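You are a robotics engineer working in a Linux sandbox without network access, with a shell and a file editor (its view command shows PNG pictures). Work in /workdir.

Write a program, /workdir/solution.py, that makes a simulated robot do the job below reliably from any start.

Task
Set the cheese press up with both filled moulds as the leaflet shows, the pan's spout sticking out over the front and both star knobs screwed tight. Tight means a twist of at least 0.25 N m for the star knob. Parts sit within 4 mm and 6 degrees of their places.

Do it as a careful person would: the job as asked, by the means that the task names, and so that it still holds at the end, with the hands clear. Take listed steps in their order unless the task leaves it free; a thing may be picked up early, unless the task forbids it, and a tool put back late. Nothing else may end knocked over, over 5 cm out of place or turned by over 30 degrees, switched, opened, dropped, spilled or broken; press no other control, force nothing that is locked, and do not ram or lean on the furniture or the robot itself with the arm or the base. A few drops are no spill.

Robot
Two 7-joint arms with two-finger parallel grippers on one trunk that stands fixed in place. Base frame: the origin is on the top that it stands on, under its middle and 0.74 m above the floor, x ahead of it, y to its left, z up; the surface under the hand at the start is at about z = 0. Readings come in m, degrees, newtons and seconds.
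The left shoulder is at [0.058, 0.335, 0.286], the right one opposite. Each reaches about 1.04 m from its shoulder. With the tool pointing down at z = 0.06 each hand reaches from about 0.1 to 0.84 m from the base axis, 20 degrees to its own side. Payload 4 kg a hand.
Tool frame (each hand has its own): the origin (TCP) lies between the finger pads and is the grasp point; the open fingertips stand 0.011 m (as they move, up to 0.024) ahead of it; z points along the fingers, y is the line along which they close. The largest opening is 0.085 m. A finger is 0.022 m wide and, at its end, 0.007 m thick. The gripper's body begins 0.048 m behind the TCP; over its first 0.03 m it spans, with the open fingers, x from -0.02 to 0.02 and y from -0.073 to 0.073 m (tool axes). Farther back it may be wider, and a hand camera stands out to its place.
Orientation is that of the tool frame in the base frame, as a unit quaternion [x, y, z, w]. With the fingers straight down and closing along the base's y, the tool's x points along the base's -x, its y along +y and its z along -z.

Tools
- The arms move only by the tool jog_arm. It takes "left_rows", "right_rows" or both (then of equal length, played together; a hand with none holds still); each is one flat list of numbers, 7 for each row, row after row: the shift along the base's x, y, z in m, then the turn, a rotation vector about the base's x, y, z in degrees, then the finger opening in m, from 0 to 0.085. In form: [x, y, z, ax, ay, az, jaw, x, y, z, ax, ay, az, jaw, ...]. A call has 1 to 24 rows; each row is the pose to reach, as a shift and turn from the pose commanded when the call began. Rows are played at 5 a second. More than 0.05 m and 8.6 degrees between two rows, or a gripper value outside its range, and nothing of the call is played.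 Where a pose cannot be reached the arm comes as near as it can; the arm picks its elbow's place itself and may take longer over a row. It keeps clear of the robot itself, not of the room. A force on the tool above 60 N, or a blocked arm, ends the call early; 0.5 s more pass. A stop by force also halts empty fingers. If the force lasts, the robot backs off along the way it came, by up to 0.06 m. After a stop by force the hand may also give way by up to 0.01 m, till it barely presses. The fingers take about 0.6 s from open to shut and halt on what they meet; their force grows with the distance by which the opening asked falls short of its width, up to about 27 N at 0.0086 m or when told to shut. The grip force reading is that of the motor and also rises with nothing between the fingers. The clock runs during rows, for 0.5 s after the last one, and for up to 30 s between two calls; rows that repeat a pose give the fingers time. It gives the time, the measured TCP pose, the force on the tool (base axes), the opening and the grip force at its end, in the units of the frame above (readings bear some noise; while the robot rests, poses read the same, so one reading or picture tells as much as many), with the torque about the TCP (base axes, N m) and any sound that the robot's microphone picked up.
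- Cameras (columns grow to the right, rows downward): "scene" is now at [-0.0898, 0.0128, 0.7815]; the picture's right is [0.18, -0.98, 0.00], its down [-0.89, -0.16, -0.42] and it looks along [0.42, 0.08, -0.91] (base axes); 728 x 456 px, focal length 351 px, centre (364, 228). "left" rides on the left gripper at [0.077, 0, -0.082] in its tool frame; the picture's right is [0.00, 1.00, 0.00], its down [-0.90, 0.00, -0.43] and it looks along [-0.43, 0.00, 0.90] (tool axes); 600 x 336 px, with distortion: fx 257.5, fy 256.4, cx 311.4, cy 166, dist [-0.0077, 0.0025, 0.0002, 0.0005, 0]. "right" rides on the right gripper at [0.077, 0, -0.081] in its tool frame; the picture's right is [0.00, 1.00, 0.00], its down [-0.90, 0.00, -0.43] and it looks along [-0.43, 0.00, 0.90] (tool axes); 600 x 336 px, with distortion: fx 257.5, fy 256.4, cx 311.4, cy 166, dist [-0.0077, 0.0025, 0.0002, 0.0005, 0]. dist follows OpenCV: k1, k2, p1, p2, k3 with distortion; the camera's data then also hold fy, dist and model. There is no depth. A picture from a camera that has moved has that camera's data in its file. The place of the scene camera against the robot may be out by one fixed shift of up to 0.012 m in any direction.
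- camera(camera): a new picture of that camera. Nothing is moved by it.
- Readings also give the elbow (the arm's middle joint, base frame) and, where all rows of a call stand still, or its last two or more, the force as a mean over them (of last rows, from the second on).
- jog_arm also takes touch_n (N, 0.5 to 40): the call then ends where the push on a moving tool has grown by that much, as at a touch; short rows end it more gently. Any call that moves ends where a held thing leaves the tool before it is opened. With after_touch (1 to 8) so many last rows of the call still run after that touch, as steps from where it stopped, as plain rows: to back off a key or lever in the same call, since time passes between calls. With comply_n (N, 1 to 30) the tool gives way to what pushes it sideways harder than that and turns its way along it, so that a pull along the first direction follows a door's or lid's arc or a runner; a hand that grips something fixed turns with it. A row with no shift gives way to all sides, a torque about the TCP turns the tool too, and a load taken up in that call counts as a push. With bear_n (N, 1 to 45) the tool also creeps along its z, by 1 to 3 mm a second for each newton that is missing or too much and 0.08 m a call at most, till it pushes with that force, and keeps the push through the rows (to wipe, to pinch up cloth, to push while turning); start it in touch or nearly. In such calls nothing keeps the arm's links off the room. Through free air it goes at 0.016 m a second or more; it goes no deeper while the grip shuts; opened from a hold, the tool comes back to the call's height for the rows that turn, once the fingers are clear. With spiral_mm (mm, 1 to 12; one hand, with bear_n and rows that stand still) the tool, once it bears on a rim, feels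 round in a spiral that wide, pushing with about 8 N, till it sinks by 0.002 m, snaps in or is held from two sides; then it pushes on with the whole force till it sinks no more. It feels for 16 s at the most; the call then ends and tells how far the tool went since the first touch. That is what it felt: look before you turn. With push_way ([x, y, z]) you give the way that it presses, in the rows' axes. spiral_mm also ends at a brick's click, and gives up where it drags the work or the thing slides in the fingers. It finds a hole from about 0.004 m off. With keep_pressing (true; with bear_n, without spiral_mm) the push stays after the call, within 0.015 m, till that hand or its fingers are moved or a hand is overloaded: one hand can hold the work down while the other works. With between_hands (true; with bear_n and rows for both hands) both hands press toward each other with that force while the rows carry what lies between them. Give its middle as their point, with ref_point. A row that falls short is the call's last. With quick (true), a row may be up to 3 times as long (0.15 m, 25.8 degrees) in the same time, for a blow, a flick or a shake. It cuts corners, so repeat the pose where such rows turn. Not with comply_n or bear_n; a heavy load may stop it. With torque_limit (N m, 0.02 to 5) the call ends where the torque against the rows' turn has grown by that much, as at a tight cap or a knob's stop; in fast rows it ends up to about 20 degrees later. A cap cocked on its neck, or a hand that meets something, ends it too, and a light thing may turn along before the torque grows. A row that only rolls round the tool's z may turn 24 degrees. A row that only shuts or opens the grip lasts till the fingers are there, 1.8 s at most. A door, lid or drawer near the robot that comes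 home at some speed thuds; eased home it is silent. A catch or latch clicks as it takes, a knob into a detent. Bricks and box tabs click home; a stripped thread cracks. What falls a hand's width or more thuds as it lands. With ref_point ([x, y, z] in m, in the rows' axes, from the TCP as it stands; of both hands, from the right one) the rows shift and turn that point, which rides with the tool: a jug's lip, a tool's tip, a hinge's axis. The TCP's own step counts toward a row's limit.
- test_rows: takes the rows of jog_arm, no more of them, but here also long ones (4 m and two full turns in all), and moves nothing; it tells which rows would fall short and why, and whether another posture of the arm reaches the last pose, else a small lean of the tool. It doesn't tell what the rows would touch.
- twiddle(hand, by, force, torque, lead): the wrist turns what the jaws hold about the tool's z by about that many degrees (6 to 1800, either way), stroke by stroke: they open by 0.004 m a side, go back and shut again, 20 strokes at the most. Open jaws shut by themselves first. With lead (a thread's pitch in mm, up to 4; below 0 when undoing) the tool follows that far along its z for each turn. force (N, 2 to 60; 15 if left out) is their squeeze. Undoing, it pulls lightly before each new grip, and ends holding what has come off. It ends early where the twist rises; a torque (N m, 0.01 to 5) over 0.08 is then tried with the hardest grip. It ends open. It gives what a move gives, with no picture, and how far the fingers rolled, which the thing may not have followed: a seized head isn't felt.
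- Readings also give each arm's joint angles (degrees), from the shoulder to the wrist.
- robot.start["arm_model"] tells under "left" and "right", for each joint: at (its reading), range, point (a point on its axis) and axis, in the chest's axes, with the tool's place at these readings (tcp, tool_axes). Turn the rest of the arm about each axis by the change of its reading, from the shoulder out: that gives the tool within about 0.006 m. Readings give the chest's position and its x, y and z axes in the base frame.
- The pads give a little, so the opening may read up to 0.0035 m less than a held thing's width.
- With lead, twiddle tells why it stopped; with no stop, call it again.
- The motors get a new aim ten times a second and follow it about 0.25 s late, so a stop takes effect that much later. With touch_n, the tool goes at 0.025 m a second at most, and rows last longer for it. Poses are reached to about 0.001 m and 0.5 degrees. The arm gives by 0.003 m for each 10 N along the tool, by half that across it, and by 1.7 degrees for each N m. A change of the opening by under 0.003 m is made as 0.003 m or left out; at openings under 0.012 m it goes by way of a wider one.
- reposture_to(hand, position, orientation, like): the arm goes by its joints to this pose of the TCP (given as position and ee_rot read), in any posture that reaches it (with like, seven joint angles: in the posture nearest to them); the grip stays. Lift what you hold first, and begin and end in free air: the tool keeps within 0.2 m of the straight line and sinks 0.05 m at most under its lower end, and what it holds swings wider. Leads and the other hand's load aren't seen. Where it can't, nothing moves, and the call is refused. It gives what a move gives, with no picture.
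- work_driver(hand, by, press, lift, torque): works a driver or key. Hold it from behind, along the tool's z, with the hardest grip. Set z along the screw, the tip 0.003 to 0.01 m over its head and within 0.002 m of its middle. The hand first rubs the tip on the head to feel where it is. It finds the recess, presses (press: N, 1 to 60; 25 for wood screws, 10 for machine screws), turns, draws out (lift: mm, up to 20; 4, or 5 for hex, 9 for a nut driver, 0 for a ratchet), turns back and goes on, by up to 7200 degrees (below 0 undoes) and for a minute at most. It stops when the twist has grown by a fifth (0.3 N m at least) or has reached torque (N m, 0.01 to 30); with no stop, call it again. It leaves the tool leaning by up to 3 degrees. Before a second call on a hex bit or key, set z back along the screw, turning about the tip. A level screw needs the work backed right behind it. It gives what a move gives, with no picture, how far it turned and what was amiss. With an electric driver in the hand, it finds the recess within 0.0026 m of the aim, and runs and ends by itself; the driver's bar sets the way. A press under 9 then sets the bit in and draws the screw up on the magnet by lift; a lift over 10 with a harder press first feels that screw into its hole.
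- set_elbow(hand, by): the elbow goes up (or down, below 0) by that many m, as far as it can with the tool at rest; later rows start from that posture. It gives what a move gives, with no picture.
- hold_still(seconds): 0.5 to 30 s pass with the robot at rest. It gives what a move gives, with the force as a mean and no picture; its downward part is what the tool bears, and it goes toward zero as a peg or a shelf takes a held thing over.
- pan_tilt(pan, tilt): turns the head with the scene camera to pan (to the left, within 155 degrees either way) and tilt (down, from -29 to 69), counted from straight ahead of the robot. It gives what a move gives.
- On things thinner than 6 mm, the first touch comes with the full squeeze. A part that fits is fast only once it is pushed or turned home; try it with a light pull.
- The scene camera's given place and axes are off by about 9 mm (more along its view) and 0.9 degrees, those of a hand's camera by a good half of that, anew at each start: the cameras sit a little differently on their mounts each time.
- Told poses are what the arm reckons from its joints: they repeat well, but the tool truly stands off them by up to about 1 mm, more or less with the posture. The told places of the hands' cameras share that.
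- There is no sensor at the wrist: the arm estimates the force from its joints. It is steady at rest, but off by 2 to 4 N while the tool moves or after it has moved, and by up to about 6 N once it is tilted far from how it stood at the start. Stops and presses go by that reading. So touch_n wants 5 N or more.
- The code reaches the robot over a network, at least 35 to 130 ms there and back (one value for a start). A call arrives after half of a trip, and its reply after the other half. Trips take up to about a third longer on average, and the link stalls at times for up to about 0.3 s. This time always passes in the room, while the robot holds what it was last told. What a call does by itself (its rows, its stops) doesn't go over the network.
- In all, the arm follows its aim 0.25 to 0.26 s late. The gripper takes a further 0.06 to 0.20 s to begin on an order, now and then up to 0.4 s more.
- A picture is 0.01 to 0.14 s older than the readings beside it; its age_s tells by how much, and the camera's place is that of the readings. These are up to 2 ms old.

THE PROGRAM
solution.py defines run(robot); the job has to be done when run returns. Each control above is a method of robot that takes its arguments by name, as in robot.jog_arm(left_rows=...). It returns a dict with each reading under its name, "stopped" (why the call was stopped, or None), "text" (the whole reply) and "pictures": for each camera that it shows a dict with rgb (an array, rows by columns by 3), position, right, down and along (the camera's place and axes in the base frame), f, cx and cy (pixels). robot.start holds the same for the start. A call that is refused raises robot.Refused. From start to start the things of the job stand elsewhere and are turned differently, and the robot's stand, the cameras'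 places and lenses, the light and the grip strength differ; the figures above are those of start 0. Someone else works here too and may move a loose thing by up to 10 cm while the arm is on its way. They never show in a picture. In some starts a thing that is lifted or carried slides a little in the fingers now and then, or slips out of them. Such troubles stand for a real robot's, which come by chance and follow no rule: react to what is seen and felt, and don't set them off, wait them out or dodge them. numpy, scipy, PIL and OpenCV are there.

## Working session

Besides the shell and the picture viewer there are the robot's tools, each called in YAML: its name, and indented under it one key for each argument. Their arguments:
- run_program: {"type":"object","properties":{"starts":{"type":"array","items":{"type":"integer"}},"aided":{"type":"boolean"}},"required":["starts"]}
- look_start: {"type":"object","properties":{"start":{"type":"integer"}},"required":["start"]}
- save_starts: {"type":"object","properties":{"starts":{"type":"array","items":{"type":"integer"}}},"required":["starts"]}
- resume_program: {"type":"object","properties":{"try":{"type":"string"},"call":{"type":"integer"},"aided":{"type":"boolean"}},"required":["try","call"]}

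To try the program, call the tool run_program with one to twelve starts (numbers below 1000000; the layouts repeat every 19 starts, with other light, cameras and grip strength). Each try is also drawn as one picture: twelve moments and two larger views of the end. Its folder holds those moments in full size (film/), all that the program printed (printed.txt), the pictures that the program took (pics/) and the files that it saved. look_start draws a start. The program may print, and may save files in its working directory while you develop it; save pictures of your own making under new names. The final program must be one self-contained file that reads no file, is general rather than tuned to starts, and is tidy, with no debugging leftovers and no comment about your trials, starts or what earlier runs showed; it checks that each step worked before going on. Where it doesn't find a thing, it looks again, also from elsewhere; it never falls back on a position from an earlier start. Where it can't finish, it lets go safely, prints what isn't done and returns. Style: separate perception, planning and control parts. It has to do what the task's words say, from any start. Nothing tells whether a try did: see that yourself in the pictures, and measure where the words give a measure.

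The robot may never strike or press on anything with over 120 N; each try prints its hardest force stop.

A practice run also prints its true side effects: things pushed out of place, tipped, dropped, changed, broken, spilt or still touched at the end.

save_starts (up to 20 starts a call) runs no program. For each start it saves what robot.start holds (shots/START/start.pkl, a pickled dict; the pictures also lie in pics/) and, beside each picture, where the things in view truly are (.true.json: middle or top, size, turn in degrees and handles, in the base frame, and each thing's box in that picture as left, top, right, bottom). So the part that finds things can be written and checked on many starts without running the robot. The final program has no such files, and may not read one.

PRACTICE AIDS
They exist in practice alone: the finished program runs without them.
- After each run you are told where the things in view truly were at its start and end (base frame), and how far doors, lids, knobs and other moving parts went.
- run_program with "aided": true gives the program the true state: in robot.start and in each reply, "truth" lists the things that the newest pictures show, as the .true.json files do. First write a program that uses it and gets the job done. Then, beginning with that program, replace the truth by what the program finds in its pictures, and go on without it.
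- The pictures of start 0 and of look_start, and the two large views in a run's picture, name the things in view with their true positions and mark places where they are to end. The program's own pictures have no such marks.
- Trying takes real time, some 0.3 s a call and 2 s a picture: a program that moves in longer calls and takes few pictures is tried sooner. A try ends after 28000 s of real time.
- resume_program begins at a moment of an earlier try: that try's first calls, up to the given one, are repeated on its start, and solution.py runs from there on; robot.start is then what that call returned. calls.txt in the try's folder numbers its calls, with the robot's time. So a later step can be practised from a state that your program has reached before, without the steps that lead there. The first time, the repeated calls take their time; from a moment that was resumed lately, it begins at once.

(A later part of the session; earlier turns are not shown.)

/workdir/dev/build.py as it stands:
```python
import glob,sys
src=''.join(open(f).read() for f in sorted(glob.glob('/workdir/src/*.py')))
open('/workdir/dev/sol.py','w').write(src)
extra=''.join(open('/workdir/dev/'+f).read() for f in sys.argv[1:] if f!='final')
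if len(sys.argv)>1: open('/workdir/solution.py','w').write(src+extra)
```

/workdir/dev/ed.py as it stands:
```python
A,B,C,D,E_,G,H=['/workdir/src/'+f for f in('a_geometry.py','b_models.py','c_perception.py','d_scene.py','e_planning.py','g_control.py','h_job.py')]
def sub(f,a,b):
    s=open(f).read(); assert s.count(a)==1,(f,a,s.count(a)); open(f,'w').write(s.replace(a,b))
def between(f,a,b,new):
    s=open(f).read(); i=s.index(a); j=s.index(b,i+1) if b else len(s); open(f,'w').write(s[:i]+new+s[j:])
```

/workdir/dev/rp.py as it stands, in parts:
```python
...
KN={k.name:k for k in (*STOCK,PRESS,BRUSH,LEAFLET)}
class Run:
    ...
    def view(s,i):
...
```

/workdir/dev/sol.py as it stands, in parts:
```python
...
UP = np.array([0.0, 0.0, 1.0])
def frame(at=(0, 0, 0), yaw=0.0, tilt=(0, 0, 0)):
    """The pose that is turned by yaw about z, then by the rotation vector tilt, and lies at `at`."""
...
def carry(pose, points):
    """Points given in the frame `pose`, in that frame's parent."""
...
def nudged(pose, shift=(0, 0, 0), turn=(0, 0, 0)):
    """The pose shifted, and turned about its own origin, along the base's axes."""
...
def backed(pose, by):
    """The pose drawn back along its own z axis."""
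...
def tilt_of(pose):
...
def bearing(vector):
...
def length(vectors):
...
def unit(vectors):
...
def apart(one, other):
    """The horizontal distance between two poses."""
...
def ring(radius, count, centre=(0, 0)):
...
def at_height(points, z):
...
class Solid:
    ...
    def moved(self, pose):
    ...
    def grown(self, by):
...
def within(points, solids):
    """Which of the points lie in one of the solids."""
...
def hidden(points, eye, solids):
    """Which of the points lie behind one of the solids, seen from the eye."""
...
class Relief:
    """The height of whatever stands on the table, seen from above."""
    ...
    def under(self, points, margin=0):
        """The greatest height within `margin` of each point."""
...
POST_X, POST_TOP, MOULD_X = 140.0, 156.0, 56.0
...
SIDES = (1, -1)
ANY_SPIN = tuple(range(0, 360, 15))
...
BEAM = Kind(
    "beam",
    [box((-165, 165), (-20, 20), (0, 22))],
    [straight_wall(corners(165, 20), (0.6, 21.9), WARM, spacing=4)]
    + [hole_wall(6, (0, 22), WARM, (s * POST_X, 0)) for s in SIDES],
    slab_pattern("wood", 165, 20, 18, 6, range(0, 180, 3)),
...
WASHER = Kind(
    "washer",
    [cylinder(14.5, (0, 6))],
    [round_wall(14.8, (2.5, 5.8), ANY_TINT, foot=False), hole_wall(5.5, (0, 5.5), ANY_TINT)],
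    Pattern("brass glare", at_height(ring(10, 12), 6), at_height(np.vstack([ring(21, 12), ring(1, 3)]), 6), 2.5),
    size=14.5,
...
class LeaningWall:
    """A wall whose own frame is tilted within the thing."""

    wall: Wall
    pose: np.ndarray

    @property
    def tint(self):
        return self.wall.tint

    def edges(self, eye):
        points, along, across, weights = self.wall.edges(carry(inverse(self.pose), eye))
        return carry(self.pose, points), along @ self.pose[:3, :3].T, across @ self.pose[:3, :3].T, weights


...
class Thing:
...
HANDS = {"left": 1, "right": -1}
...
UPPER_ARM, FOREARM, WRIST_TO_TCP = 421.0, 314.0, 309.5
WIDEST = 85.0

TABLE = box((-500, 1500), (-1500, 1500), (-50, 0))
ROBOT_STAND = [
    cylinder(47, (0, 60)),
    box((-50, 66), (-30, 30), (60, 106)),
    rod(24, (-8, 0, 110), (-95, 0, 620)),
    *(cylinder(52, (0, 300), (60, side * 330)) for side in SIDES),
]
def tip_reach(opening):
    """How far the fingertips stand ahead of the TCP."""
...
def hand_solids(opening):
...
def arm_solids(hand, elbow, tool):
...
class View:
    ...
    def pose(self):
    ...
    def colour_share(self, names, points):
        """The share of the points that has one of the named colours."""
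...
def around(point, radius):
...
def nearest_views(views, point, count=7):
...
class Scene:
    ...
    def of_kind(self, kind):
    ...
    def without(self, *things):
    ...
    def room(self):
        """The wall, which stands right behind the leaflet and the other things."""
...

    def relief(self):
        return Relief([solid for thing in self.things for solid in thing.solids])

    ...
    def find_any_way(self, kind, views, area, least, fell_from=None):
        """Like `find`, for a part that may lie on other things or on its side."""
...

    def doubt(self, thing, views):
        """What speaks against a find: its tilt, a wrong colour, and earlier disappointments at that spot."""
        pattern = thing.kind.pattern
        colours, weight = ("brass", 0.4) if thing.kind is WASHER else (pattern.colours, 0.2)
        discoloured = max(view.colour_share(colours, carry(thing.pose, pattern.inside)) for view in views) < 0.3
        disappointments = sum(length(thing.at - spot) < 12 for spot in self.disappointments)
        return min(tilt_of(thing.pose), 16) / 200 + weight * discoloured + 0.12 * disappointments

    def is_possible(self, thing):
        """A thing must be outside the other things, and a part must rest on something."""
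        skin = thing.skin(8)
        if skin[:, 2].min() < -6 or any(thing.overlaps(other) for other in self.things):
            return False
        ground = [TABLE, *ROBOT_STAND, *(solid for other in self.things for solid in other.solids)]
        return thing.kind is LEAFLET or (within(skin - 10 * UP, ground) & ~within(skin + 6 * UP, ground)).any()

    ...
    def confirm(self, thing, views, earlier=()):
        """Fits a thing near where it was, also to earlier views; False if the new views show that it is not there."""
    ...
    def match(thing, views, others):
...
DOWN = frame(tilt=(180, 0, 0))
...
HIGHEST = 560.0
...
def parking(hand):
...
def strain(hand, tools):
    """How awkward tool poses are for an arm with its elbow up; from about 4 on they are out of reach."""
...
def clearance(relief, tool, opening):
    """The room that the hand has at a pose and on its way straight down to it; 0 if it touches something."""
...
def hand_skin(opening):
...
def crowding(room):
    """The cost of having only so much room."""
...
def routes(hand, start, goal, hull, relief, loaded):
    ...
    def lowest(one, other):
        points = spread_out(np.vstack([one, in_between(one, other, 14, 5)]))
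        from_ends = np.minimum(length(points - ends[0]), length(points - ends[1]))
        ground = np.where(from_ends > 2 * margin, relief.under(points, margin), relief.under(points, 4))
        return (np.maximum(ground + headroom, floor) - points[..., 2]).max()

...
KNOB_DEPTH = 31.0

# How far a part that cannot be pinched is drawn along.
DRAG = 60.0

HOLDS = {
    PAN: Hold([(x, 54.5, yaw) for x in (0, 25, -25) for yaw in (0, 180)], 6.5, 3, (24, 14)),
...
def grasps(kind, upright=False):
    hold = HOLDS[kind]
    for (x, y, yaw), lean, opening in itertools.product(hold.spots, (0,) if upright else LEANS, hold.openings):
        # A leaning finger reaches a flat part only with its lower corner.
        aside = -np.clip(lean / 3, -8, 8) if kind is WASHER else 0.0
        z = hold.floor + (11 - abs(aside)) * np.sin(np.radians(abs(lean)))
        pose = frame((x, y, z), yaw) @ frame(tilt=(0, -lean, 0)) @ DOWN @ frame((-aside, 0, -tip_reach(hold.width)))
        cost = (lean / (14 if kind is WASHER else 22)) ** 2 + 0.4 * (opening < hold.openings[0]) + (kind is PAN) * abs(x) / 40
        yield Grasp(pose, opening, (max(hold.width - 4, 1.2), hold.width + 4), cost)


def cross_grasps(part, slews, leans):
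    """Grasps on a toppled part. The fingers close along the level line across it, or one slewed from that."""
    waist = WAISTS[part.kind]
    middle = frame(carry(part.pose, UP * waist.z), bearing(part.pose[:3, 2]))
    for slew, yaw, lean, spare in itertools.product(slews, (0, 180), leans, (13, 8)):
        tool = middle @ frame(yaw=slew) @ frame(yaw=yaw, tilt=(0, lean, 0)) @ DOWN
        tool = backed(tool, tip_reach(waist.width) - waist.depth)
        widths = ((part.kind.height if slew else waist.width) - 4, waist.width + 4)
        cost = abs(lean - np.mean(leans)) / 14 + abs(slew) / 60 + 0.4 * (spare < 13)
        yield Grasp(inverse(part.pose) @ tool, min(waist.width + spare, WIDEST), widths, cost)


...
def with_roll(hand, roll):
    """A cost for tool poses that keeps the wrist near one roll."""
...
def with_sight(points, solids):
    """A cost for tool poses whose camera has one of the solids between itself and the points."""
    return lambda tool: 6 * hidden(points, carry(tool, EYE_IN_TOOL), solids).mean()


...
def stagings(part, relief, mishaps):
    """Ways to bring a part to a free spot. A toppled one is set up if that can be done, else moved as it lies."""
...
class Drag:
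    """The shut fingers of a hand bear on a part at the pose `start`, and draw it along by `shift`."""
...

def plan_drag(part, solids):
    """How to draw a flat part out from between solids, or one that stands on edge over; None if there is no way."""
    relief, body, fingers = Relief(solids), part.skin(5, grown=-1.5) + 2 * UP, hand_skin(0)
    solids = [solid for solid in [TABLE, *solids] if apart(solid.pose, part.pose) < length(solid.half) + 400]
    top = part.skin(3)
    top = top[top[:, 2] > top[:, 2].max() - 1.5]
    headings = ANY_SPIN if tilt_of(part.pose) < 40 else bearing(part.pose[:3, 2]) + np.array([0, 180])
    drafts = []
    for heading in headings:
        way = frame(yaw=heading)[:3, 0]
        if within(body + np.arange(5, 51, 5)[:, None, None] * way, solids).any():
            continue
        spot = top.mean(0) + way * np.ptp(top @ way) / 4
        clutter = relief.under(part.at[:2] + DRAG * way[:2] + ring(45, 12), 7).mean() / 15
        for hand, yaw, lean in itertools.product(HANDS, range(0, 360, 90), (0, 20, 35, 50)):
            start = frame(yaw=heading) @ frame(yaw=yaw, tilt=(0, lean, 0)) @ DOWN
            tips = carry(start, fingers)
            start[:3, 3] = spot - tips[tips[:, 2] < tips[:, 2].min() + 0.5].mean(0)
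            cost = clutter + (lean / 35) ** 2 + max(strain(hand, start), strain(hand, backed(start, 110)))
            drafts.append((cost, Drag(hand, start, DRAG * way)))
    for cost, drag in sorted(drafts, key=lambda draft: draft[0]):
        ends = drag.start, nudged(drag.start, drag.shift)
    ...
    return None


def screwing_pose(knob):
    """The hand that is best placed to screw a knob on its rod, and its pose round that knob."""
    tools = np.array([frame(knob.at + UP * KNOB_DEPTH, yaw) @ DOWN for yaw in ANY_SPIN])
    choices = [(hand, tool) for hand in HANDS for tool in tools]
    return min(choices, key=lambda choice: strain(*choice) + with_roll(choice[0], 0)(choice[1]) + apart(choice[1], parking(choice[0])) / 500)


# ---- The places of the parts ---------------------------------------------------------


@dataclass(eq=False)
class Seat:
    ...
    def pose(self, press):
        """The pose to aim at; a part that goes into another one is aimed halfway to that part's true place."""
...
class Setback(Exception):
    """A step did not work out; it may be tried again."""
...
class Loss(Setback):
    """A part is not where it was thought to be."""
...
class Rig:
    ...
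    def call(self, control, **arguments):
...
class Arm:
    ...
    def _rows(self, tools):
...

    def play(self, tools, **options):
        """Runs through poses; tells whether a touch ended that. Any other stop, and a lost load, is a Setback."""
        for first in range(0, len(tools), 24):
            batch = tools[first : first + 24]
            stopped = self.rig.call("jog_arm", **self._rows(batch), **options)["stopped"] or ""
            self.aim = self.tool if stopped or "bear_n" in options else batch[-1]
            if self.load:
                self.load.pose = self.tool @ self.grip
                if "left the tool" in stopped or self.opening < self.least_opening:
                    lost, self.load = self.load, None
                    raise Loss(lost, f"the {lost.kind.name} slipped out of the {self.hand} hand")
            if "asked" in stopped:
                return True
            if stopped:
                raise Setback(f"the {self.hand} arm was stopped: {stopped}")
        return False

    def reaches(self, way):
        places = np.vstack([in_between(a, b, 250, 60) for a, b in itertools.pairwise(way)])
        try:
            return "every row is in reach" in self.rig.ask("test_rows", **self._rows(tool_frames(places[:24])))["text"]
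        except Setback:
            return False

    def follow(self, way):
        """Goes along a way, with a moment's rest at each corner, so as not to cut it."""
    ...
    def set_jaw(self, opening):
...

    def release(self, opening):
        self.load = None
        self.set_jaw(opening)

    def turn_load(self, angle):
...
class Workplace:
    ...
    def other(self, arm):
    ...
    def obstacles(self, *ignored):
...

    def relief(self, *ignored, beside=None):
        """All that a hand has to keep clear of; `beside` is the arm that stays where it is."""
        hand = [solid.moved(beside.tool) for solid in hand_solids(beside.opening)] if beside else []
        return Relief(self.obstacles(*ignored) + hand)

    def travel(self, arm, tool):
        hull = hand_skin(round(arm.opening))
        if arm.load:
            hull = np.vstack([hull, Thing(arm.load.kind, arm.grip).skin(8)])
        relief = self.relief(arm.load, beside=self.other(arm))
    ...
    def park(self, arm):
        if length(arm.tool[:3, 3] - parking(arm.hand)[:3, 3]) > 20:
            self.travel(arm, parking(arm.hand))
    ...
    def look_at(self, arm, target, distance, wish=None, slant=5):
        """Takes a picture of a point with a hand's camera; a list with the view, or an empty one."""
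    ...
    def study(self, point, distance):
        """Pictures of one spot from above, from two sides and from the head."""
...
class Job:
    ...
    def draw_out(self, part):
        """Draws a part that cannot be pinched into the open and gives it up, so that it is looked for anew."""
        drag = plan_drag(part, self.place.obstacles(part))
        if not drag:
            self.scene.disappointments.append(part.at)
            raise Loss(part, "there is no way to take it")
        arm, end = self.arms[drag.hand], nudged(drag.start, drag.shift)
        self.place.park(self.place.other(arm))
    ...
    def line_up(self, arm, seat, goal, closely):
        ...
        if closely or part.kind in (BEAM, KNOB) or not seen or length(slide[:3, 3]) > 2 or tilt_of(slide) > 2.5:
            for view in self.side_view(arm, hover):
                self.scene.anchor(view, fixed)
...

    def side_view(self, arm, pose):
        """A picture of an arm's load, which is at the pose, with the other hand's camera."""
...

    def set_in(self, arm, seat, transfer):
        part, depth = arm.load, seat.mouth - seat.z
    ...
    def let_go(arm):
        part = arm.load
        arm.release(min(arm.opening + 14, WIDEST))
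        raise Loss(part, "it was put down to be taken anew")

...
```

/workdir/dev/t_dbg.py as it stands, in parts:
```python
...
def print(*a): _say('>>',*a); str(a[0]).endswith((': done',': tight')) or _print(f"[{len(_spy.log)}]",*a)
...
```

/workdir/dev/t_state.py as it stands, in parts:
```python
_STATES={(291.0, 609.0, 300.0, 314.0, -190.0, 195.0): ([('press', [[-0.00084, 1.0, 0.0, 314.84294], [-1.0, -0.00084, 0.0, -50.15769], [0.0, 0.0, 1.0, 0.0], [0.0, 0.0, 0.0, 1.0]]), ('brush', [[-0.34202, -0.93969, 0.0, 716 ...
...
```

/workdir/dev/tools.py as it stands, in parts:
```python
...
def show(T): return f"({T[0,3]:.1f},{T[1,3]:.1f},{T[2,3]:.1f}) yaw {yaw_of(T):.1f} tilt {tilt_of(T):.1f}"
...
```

```bash
cd /workdir/dev && cut -c1-200 ../runs/020_start30/trace.txt | head -30; python rp.py 020_start30 3 0.8 35-56
```

```text
[19]  find star knob (390.5,-160.8,9.9) y112.3 t53.8
[19] plan star knob (516.0,-100.0,8.0) y-90.0 t0.0 right lean 0 to (314.8,-90.4,147.0) y-75.0 t0.0 open 60 cost 0.18 t 915.8
[28]  confirm star knob True (514.7,-99.4,8.0) y-108.2 t0.0 ['0.71/54'] err[0.7 0.6 0. ] tilt 0.0/0
[32]  confirm star knob True (515.0,-99.5,8.0) y-108.0 t0.0 ['0.63/54'] err[1.  0.5 0. ] tilt 0.0/0
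[38]  lower left 0.2 [-0.5 -0.6] [ 0.  -0.3  1.4]
[39]  take 46.0 [ -1.3  57.  -50.4  91.9  50.5  56.2  24. ]
[46]  held True (315.1,-89.9,171.7) y-75.7 t0.6 ['0.71/40', '0.53/16'] err[2.  1.2 0.7] tilt 0.6/1 slack [0.2 0.3 0.2]
[50]  held True (315.1,-90.0,171.7) y-75.7 t0.6 ['0.71/40', '0.54/16', '0.18/1'] err[2.  1.2 0.7] tilt 0.6/1 slack [0.2 0.3 0.2]
[52]   * jog_arm ['stopped in row 2 (right hand): the force on the tool changed by as much as was asked; the commanded pose now l'] [313.6 -91.2 187.1] [-2.7, -1.2, 2.4]
[52]  lower left 5.6 [0.5 0.5] [-2.7 -1.2  2.4]
[53]   * jog_arm ['stopped in row 24 (right hand): the held thing left the tool; the commanded pose is now the measured one'] [314.7 -87.1 181.4] [-2.0, -2.2, 3.4]
[53] >> star knob: the star knob slipped out of the right hand
[54] >> star knob: the left hand has no way to [290. 610. 300.]
[55]   * jog_arm ['stopped in row 1 (right hand): the held thing left the tool; the commanded pose is now the measured one'] [307.3 -88.3 208.4] [-0.9, -0.1, 1.6]
[55] >> star knob: the right arm was stopped: stopped in row 1 (right hand): the held thing left the tool; the commanded pose is now the measured one
[55] >> star knob: the left hand has no way to [290. 610. 300.]
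[55] >> star knob: the left hand has no way to [290. 610. 300.]
[55] >> star knob: the left hand has no way to [290. 610. 300.]
[55] >> star knob: the left hand has no way to [290. 610. 300.]
[55] >> star knob: the left hand has no way to [290. 610. 300.]
[55] >> Giving up: the star knob was tried too often
[55] >> While leaving: the left hand has no way to [290. 610. 300.]
[57]   * jog_arm ['the right wrist leant on something, up to 8 N', 'stops so far: 1, the hardest at 73 N', 'stopped in row 4 (left hand): the force on the tool passed its limit at 73 N (the readings a
[57] >> While leaving: the right arm was stopped: stopped in row 4 (left hand): the force on the tool passed its limit at 73 N (the readings are from after the stop) (hand on the other arm); the comma
[57] >> Not done: star knob, star knob, tightening a knob, tightening a knob
```

View /workdir/v/a.png

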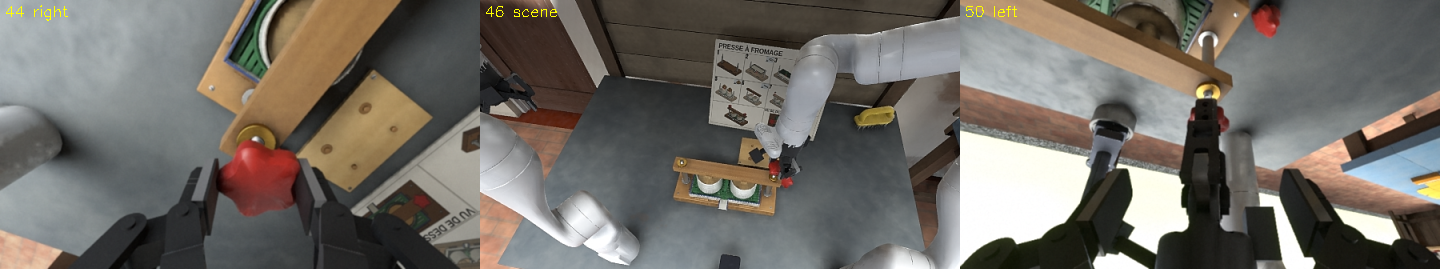

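```bash
cd /workdir/dev && grep -v "find washer None" ../runs/019_start32/trace.txt | cut -c1-150 | head -30; python rp.py 019_start32 4 0.6 1-48
```

```text
[19]  find washer (367.6,-187.8,30.0) y-0.3 t0.0
[25]   * jog_arm ['stopped in row 6 (right hand): the force on the tool changed by as much as was asked; the commanded pose now l'] [ 370.8 -191.6   6
[28] >> washer: it was drawn out to be taken anew
[46]  find washer (390.0,-205.0,13.2) y47.2 t96.3
[46] plan washer (181.0,-29.0,0.0) y-156.0 t0.0 right lean 0 to (314.7,-190.2,141.0) y165.0 t0.0 open 42 cost 0.63 t 730.5
[54]  confirm washer True (180.8,-28.5,0.0) y-156.0 t0.0 ['0.86/37'] err[-0.2  0.5  0. ] tilt 0.0/0
[59]  confirm washer True (180.9,-28.5,0.0) y-156.0 t0.0 ['0.84/37'] err[-0.1  0.5  0. ] tilt 0.0/0
[65]  lower left -0.5 [-0.3 -0.5] [-0.1  2.2  2.6]
[66]  take 28.9 [ 60.   34.7 -10.3 129.1  18.5  17.5  58.2]
[72]  held True (315.1,-190.9,171.3) y165.0 t0.2 ['0.66/23', '0.42/6'] err[0.1 0.1 0.3] tilt 0.2/1 slack [0.1 0.4 0.4]
[75]  lower left -0.1 [0.1 0.3] [-0.9  2.7 -1.5]
[86]  confirm washer True (314.9,-190.1,141.0) y165.0 t0.0 ['0.33/31', '0.32/34', '0.81/27'] err[-0.1 -0.1  0. ] tilt 0.0/0
[86] >> washer: done
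[86] >> washer: there is no way to take it
[118]  find washer (390.8,-204.5,13.8) y111.8 t91.8
[118] >> washer: there is no way to take it
[134]  find washer (237.5,-190.3,9.5) y-7.0 t67.0
[146] >> washer: it was drawn out to be taken anew
[183]  find washer (331.9,-82.1,138.2) y-6.0 t43.2
[192] >> washer: it was drawn out to be taken anew
[374]  find washer (769.6,655.0,8.8) y-171.4 t91.0
[374] plan washer (769.6,655.0,8.8) y-171.4 t91.0 left lean 24 to (500.0,500.0,24.5) y173.6 t91.0 open 42 cost 4.63 t 1389.7
[382]  confirm washer False (769.6,655.0,8.8) y-171.4 t91.0 ['0.00/35'] err[ 452.6  847.3 -135.3] tilt 91.0/0
[382] >> washer: it is not where it was
[391] >> washer: the left hand has no way to [290. 610. 300.]
[399] >> washer: the left hand has no way to [290. 610. 300.]
[407] >> washer: the left hand has no way to [290. 610. 300.]
[407] >> Giving up: the washer was tried too often
[407] >> While leaving: the left hand has no way to [290. 610. 300.]
[407] >> Not done: washer, star knob, star knob, tightening a knob, tightening a knob
```

View /workdir/v/a.png

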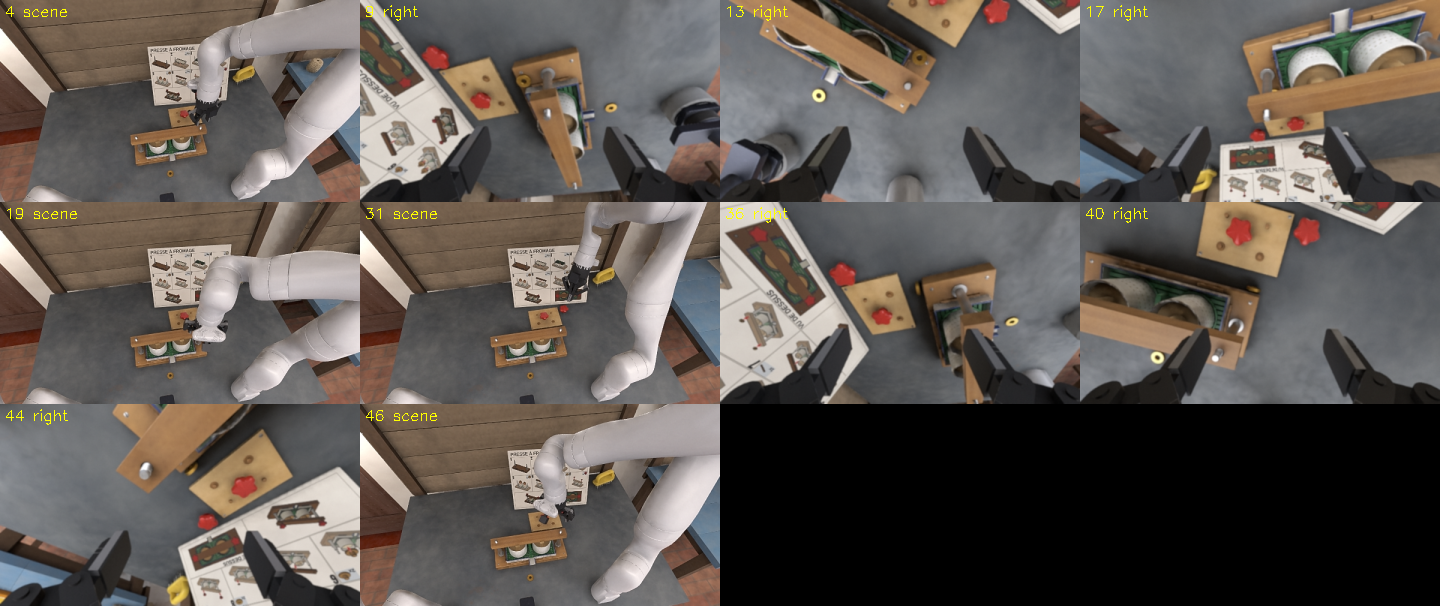

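```bash
cd /workdir/dev && python - <<'E'
from ed import *
between(E_,'def plan_drag(','def screwing_pose','''def drag_shifts(part, solids, relief):
    """Shifts, with their costs, that draw a part on edge over, or bring a flat one to where it can be pinched."""
    body, level = part.skin(5, grown=-1.5) + 2 * UP, part.skin(5)[:, 2].min()
    on_edge = tilt_of(part.pose) > 40
    pinches = list(grasps(part.kind))[::4]
    across = 50 * unit(part.pose[:3, 2] * [1, 1, 0])
    for shift in (across, -across) if on_edge else at_height(np.vstack([ring(by, 16) for by in (20, 40, 60)]), 0):
        if within(body + shift * np.linspace(0.2, 1, 8)[:, None, None], solids).any():
            continue
        ground = relief.under(part.at[:2] + shift[:2] + ring(6, 6))
        rest = frame((*(part.at + shift)[:2], ground.max()))
        if on_edge:
            yield shift, 0.0
        elif np.ptp(ground) < 1 and ground.max() < level + 3:
            if room := max(clearance(relief, rest @ pinch.pose, pinch.opening) for pinch in pinches):
                yield shift, crowding(room) + length(shift) / 100 + max(level - ground.max(), 0) / 8


def plan_drag(part, solids):
    """How to draw a part that cannot be pinched out from between solids; None if there is no way."""
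    relief, fingers = Relief(solids), hand_skin(0)
    solids = [solid for solid in [TABLE, *solids] if apart(solid.pose, part.pose) < length(solid.half) + 400]
    padded = [solid.grown(2) for solid in solids]
    top = part.skin(3)
    top = top[top[:, 2] > top[:, 2].max() - 1.5]
    drafts = []
    for shift, cost in drag_shifts(part, solids, relief):
        spot = top.mean(0) + unit(shift) * np.ptp(top @ unit(shift)) / 4
        for hand, side, yaw, lean in itertools.product(HANDS, (0, 60, -60), range(0, 360, 90), (0, 20, 35, 50)):
            start = frame(yaw=bearing(shift) + side) @ frame(yaw=yaw, tilt=(0, lean, 0)) @ DOWN
            tips = carry(start, fingers)
            start[:3, 3] = spot - tips[tips[:, 2] < tips[:, 2].min() + 0.5].mean(0)
            awkward = max(strain(hand, start), strain(hand, backed(start, 110)))
            if awkward < 3:
                drafts.append((cost + awkward + (lean / 35) ** 2 + abs(side) / 100, Drag(hand, start, shift)))
    for _, drag in sorted(drafts, key=lambda draft: draft[0]):
        ends = drag.start, nudged(drag.start, drag.shift)
        path = [nudged(drag.start, drag.shift * share) for share in np.linspace(0, 1, 7)]
        path += [backed(end, by) for end in ends for by in range(10, 111, 10)]
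        if all(clearance(relief, backed(end, 110), 0) > 4 for end in ends):
            if not any(within(carry(tool, fingers), padded).any() for tool in path):
                return drag
    return None


''')
sub(E_,'''
# How far a part that cannot be pinched is drawn along.
DRAG = 60.0
''','')
between(E_,'def screwing_pose','# ---- The places','''def screwing_pose(knob):
    """The hand that is best placed to screw a knob on its rod, and its pose round that knob."""

    def cost(hand, tool):
        return strain(hand, tool) + with_roll(hand, 0)(tool) + apart(tool, parking(hand)) / 500

    tools = [frame(knob.at + UP * KNOB_DEPTH, yaw) @ DOWN for yaw in ANY_SPIN]
    return min(itertools.product(HANDS, tools), key=lambda choice: cost(*choice))


''')
sub(E_,'''    for slew, yaw, lean, spare in itertools.product(slews, (0, 180), leans, (13, 8)):
        tool = middle @ frame(yaw=slew) @ frame(yaw=yaw, tilt=(0, lean, 0)) @ DOWN
        tool = backed(tool, tip_reach(waist.width) - waist.depth)
''','''    for slew, yaw, lean, aside, spare in itertools.product(slews, (0, 180), leans, (0, 7, -7), (13, 8)):
        tool = middle @ frame(yaw=slew) @ frame(yaw=yaw, tilt=(0, lean, 0)) @ DOWN
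        tool = tool @ frame((aside, 0, waist.depth - tip_reach(waist.width)))
''')
sub(E_,'+ abs(slew) / 60 + 0.4','+ abs(slew) / 60 + abs(aside) / 4 + 0.4')
sub(E_,'''        ground = np.where(from_ends > 2 * margin, relief.under(points, margin), relief.under(points, 4))
''','''        # Near its ends a way may keep closer to things, and it has to pass what towers there.
        close = relief.under(points, 4)
        ground = np.where(from_ends > 2 * margin, relief.under(points, margin), close * (close < HIGHEST))
''')
sub(E_,'6 * hidden(points','4.5 * hidden(points')
between(D,'    def doubt(','    def is_possible','''    def doubt(self, thing, views):
        """What speaks against a find: its tilt, a wrong colour, and earlier disappointments at that spot."""
        pattern, solids = thing.kind.pattern, [solid for other in self.things for solid in other.solids]
        points = carry(thing.pose, pattern.inside)
        if thing.kind is WASHER:
            shown = [points[~hidden(points, view.pose[:3, 3], view.robot_solids + solids)] for view in views]
            brassy = sum(len(part) > 3 and view.colour_share("brass", part) > 0.45 for view, part in zip(views, shown))
            discolouring = (0.5, 0.15, 0.0)[min(brassy, 2)]
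        else:
            discolouring = 0.2 * all(view.colour_share(pattern.colours, points) < 0.3 for view in views)
        disappointments = sum(length(thing.at - spot) < 12 for spot in self.disappointments)
        return min(tilt_of(thing.pose), 16) / 200 + discolouring + 0.12 * disappointments

''')
between(G,'    def play(self','    def reaches','''    def play(self, tools, **options):
        """Runs through poses; tells whether a touch ended that. Any other stop, and a lost load, is a Setback."""
        for first in range(0, len(tools), 24):
            batch = tools[first : first + 24]
            stopped = self.rig.call("jog_arm", **self._rows(batch), **options)["stopped"] or ""
            self.aim = self.tool if stopped or "bear_n" in options else batch[-1]
            if self.load:
                self._check_load("left the tool" in stopped)
            if "asked" in stopped:
                return True
            if stopped:
                raise Setback(f"the {self.hand} arm was stopped: {stopped}")
        return False

    def _check_load(self, gone):
        part = self.load
        part.pose = self.tool @ self.grip
        if gone or self.opening < THINNEST:
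            self.release()
            raise Loss(part, f"the {part.kind.name} slipped out of the {self.hand} hand")
        if self.opening < self.least_opening:
            self.least_opening = 0.0
            raise Setback(f"the {part.kind.name} has turned in the {self.hand} hand")

''')
sub(G,'''    def release(self, opening):
        self.load = None
        self.set_jaw(opening)
''','''    def release(self, opening=None):
        self.load = None
        self.set_jaw(opening or min(self.opening + 14, WIDEST))
''')
sub(E_,'(max(hold.width - 4, 1.2), hold.width + 4)','(max(hold.width - 4, THINNEST), hold.width + 4)')
sub(B,'WIDEST = 85.0\n','WIDEST, THINNEST = 85.0, 1.2\n')
sub(H,'        arm.release(min(arm.opening + 14, WIDEST))\n','        arm.release()\n')
between(H,'    def relief(self','    def travel','''    def relief(self, *ignored, beside=None):
        """All that a hand has to keep clear of; `beside` is the arm that stays where it is."""
        solids = self.obstacles(*ignored)
        if beside:
            solids += [solid.moved(beside.tool) for solid in hand_solids(beside.opening)]
            solids += [] if beside.parked else arm_solids(beside.hand, beside.elbow, beside.tool)
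        return Relief(solids)

''')
sub(H,'if length(arm.tool[:3, 3] - parking(arm.hand)[:3, 3]) > 20:','if not arm.parked:')
sub(G,'''    @property
    def place(self):''','''    @property
    def parked(self):
        return length(self.tool[:3, 3] - parking(self.hand)[:3, 3]) < 20

    @property
    def place(self):''')
between(H,'    def side_view(self','    def set_in','''    def side_view(self, arm):
        """A picture of an arm's load with the camera of the other hand, which then gets out of the way."""
        helper, part = self.place.other(arm), arm.load
        ends = carry(part.pose, [(s * POST_X * (part.kind is BEAM), 0, 0) for s in SIDES])
        target = max(ends, key=lambda end: end[1] * HANDS[helper.hand])
        skin = part.skin(8, grown=1)
        hand = [solid.moved(arm.tool) for solid in hand_solids(arm.opening)]
        wish = with_sight(skin[(length(skin - target) < 70) & ~within(skin, hand)], hand)
        for distance in (250, 310, 370):
            if views := self.place.look_at(helper, target, distance, wish, 55):
                break
        self.place.park(helper)
        return views

''')
sub(H,'self.side_view(arm, hover)','self.side_view(arm)')
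sub(H,'''        drag = plan_drag(part, self.place.obstacles(part))
        if not drag:
            self.scene.disappointments.append(part.at)
            raise Loss(part, "there is no way to take it")
''','''        if not self.scene.confirm(part, self.place.study(part.at, 260)):
            raise Loss(part, "it is not where it was")
        drag = plan_drag(part, self.place.obstacles(part))
        if not drag:
            raise Loss(part, "there is no way to take it")
''')
E
python build.py; cat > q7.py <<'E'
"python q7.py RUN a b: washer hunts with the true washer taken as known: what false finds come up"
from rp import *
E
(python q3.py w > /tmp/w.txt &  python - > /tmp/k.txt <<'E'
from rp import *
R=Run('018_start32'); S=R.S; exec(open('t_state.py').read().split('\n')[0])
things=list(_STATES.values())[0][0]; S.things=[Thing(KN[n],np.array(p)) for n,p in things]; S.press=S.things[0]
Q=Run('019_start32',False); Q.cams=R.cams
for t in S.of_kind(WASHER): t.pose=frame((315,-190,141))
base=list(S.things)
for a,b,at,least in ((87,102,(390,-205),.58),(119,134,(390,-205),.3),(147,165,(237,-190),.3),(193,210,(331,-82),.3)):
    S.things=list(base)
    if least<.5: S.things.append(Thing(WASHER,frame((390,-205,14.5),0,(0,90,0))))
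    V=[Q.view(i) for i in Q.pics if a<=i<=b]; t0=time.time()
    r=S.find_any_way(WASHER,V,around(at,170),least,frame((*at,30)))
    print(a,len(V),r and (show(r.pose),round(S.match(r,nearest_views(V,r.at),S.without(r)).share,2),round(S.doubt(r,nearest_views(V,r.at)),2)),round(time.time()-t0),flush=True)
S.things=list(base); solids=ROBOT_STAND+S.room()+[q for t in S.things for q in t.solids]
for tl in (92,-92):
    w=Thing(WASHER,frame((393-3*np.sign(tl),-205,14.5),0,(0,tl,0))); t0=time.time()
    T=stagings(w,Relief(solids),[]); print([(t.hand,round(t.cost,1),round(tilt_of(t.goal))) for t in T],bool(plan_drag(w,solids)),round(time.time()-t0))
w=Thing(WASHER,frame((367.6,-187.8,30))); d=plan_drag(w,solids); print(d.hand,show(d.start@DOWN),d.shift,round(time.time()-t0))
E
wait); cat /tmp/w.txt /tmp/k.txt
```

```text
  -96  2 2 1 1 1 1 1 1 1
  -80  . . . . . . . . 1
  -64  . . . . . . . . 1
  -48  . 4 . . D 8 4 . 4
  -32  . . . . D D 5 . D
  -16  . . . . . . D . D
    0  . . . . . . D . D
   16  . . . . . . D . D
   32  . . . . D D 4 . 9
   48  . 3 . . D 6 3 . 3
   64  . . . 4 3 3 1 . 1
   80  . . . . . . . . 1
   96  1 1 1 1 1 1 1 1 0
43.68994855880737
87 5 None 60
119 5 None 56
147 4 ('(413.6,-96.7,12.6) yaw 14.6 tilt 50.3', np.float64(0.66), 0.23) 35
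193 5 None 63
[('right', np.float64(8.0), 0), ('right', np.float64(7.9), 0), ('right', np.float64(8.7), 0)] False 0
[('right', np.float64(2.9), 92), ('right', np.float64(2.9), 92), ('left', np.float64(3.2), 92)] False 2
right (371.1,-196.3,61.7) yaw 22.5 tilt 20.0 [  7.65 -18.48   0.  ] 2
```

```bash
cd /workdir/dev && python build.py t_dbg.py t_state.py
```

```text
(no output)
```

resume_program:
  try: "018_start32"
  call: 560
  aided: true

```text
start 32: the program ran to its end; ended at 1439 s after 299 calls; force stops 0; side effects: none; picture: runs/021_start32/film.png
truly, at the start (base frame, m): whey pan middle [0.303, 0.275, 0.011], turned -98.0 degrees; draining grid middle [0.531, 0.342, 0.015], turned -117.0 degrees; filled cheese mould middle [0.252, -0.294, 0.031], turned 149.0 degrees; wooden follower middle [0.389, -0.309, 0.02], turned -53.0 degrees; thick washer middle [0.181, -0.029, 0.003], turned -156.0 degrees; filled cheese mould middle [0.242, -0.453, 0.031], turned -97.0 degrees; wooden follower middle [0.435, -0.454, 0.02], turned 153.0 degrees; thick washer middle [0.521, -0.013, 0.003], turned -37.0 degrees; press beam middle [0.586, 0.127, 0.011], turned -178.0 degrees; star knob middle [0.488, -0.155, 0.022], turned -89.0 degrees; star knob middle [0.522, -0.275, 0.014], turned -87.0 degrees; leaflet middle [0.675, -0.222, 0.133], turned -95.0 degrees
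truly, at the end (base frame, m): whey pan middle [0.301, -0.05, 0.041], turned -90.0 degrees; draining grid middle [0.316, -0.05, 0.049], turned -90.0 degrees; filled cheese mould middle [0.316, 0.006, 0.071], turned 177.0 degrees; wooden follower middle [0.316, 0.006, 0.098], turned -8.0 degrees; filled cheese mould middle [0.315, -0.106, 0.071], turned 0.0 degrees; wooden follower middle [0.315, -0.106, 0.098], turned -147.0 degrees; press beam middle [0.315, -0.05, 0.13], turned 90.0 degrees; star knob middle [0.314, -0.192, 0.16], turned -22.0 degrees; star knob middle [0.317, 0.09, 0.16], turned 86.0 degrees
state off by 1
seated 7
[43] washer: it was drawn out to be taken anew
[300] The press is set up.
cpu 154 calls 300
```

resume_program:
  try: "018_start30"
  call: 710
  aided: true

```text
start 30: the program ran to its end; ended at 1577 s after 220 calls; force stops 0; side effects: none; picture: runs/022_start30/film.png
truly, at the start (base frame, m): whey pan middle [0.243, 0.39, 0.011], turned -85.0 degrees; draining grid middle [0.409, 0.361, 0.015], turned -100.0 degrees; filled cheese mould middle [0.275, -0.219, 0.031], turned -85.0 degrees; wooden follower middle [0.47, -0.274, 0.02], turned 3.0 degrees; thick washer middle [0.551, -0.184, 0.003], turned -158.0 degrees; filled cheese mould middle [0.187, -0.354, 0.031], turned -74.0 degrees; wooden follower middle [0.376, -0.334, 0.02], turned 91.0 degrees; thick washer middle [0.12, -0.138, 0.003], turned 15.0 degrees; press beam middle [0.551, 0.384, 0.011], turned 90.0 degrees; star knob middle [0.475, -0.036, 0.022], turned -91.0 degrees; star knob middle [0.514, -0.1, 0.022], turned -90.0 degrees; leaflet middle [0.69, -0.046, 0.133], turned -92.0 degrees
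truly, at the end (base frame, m): whey pan middle [0.3, 0.049, 0.041], turned -90.0 degrees; draining grid middle [0.315, 0.05, 0.049], turned -90.0 degrees; filled cheese mould middle [0.316, 0.106, 0.071], turned -56.0 degrees; wooden follower middle [0.316, 0.106, 0.098], turned 38.0 degrees; filled cheese mould middle [0.316, -0.006, 0.071], turned -48.0 degrees; wooden follower middle [0.316, -0.006, 0.098], turned 136.0 degrees; press beam middle [0.315, 0.05, 0.13], turned 90.0 degrees; star knob middle [0.316, 0.188, 0.16], turned 32.0 degrees; star knob middle [0.315, -0.092, 0.16], turned -4.0 degrees
state off by 1
seated 9
[94] star knob: it was put down to be taken anew
[221] The press is set up.
cpu 30 calls 221
```

```bash
cd /workdir; ls; ls dev; wc -l src/*.py; ls runs 2>/dev/null | tail -20
```

```text
dev
pics
runs
shots
solution.py
src
start0
v
an.py
base.py
build.py
c1.py
e1.py
e2.py
e3.py
e4.py
e5.py
e6.py
e7.py
e8.py
ed.py
m1.py
m2.py
m3.py
m4.py
meas.py
mk_resume.py
mont.py
p1.py
p2.py
p3.py
p4.py
p5.py
p6.py
p7.py
q1.py
q2.py
q3.py
q4.py
q5.py
q6.py
q7.py
rp.py
showlog.py
sol.py
t_dbg.py
t_drop.py
t_knob.py
t_state.py
t_survey.py
tj.py
tools.py
x1.npy
  235 src/a_geometry.py
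  358 src/b_models.py
  295 src/c_perception.py
  268 src/d_scene.py
  444 src/e_planning.py
  226 src/g_control.py
  451 src/h_job.py
 2277 total
017_start23
017_start24
017_start25
017_start26
017_start27
017_start28
017_start29
017_start31
018_start30
018_start32
018_start33
018_start34
018_start35
018_start36
018_start37
018_start46
019_start32
020_start30
021_start32
022_start30
```

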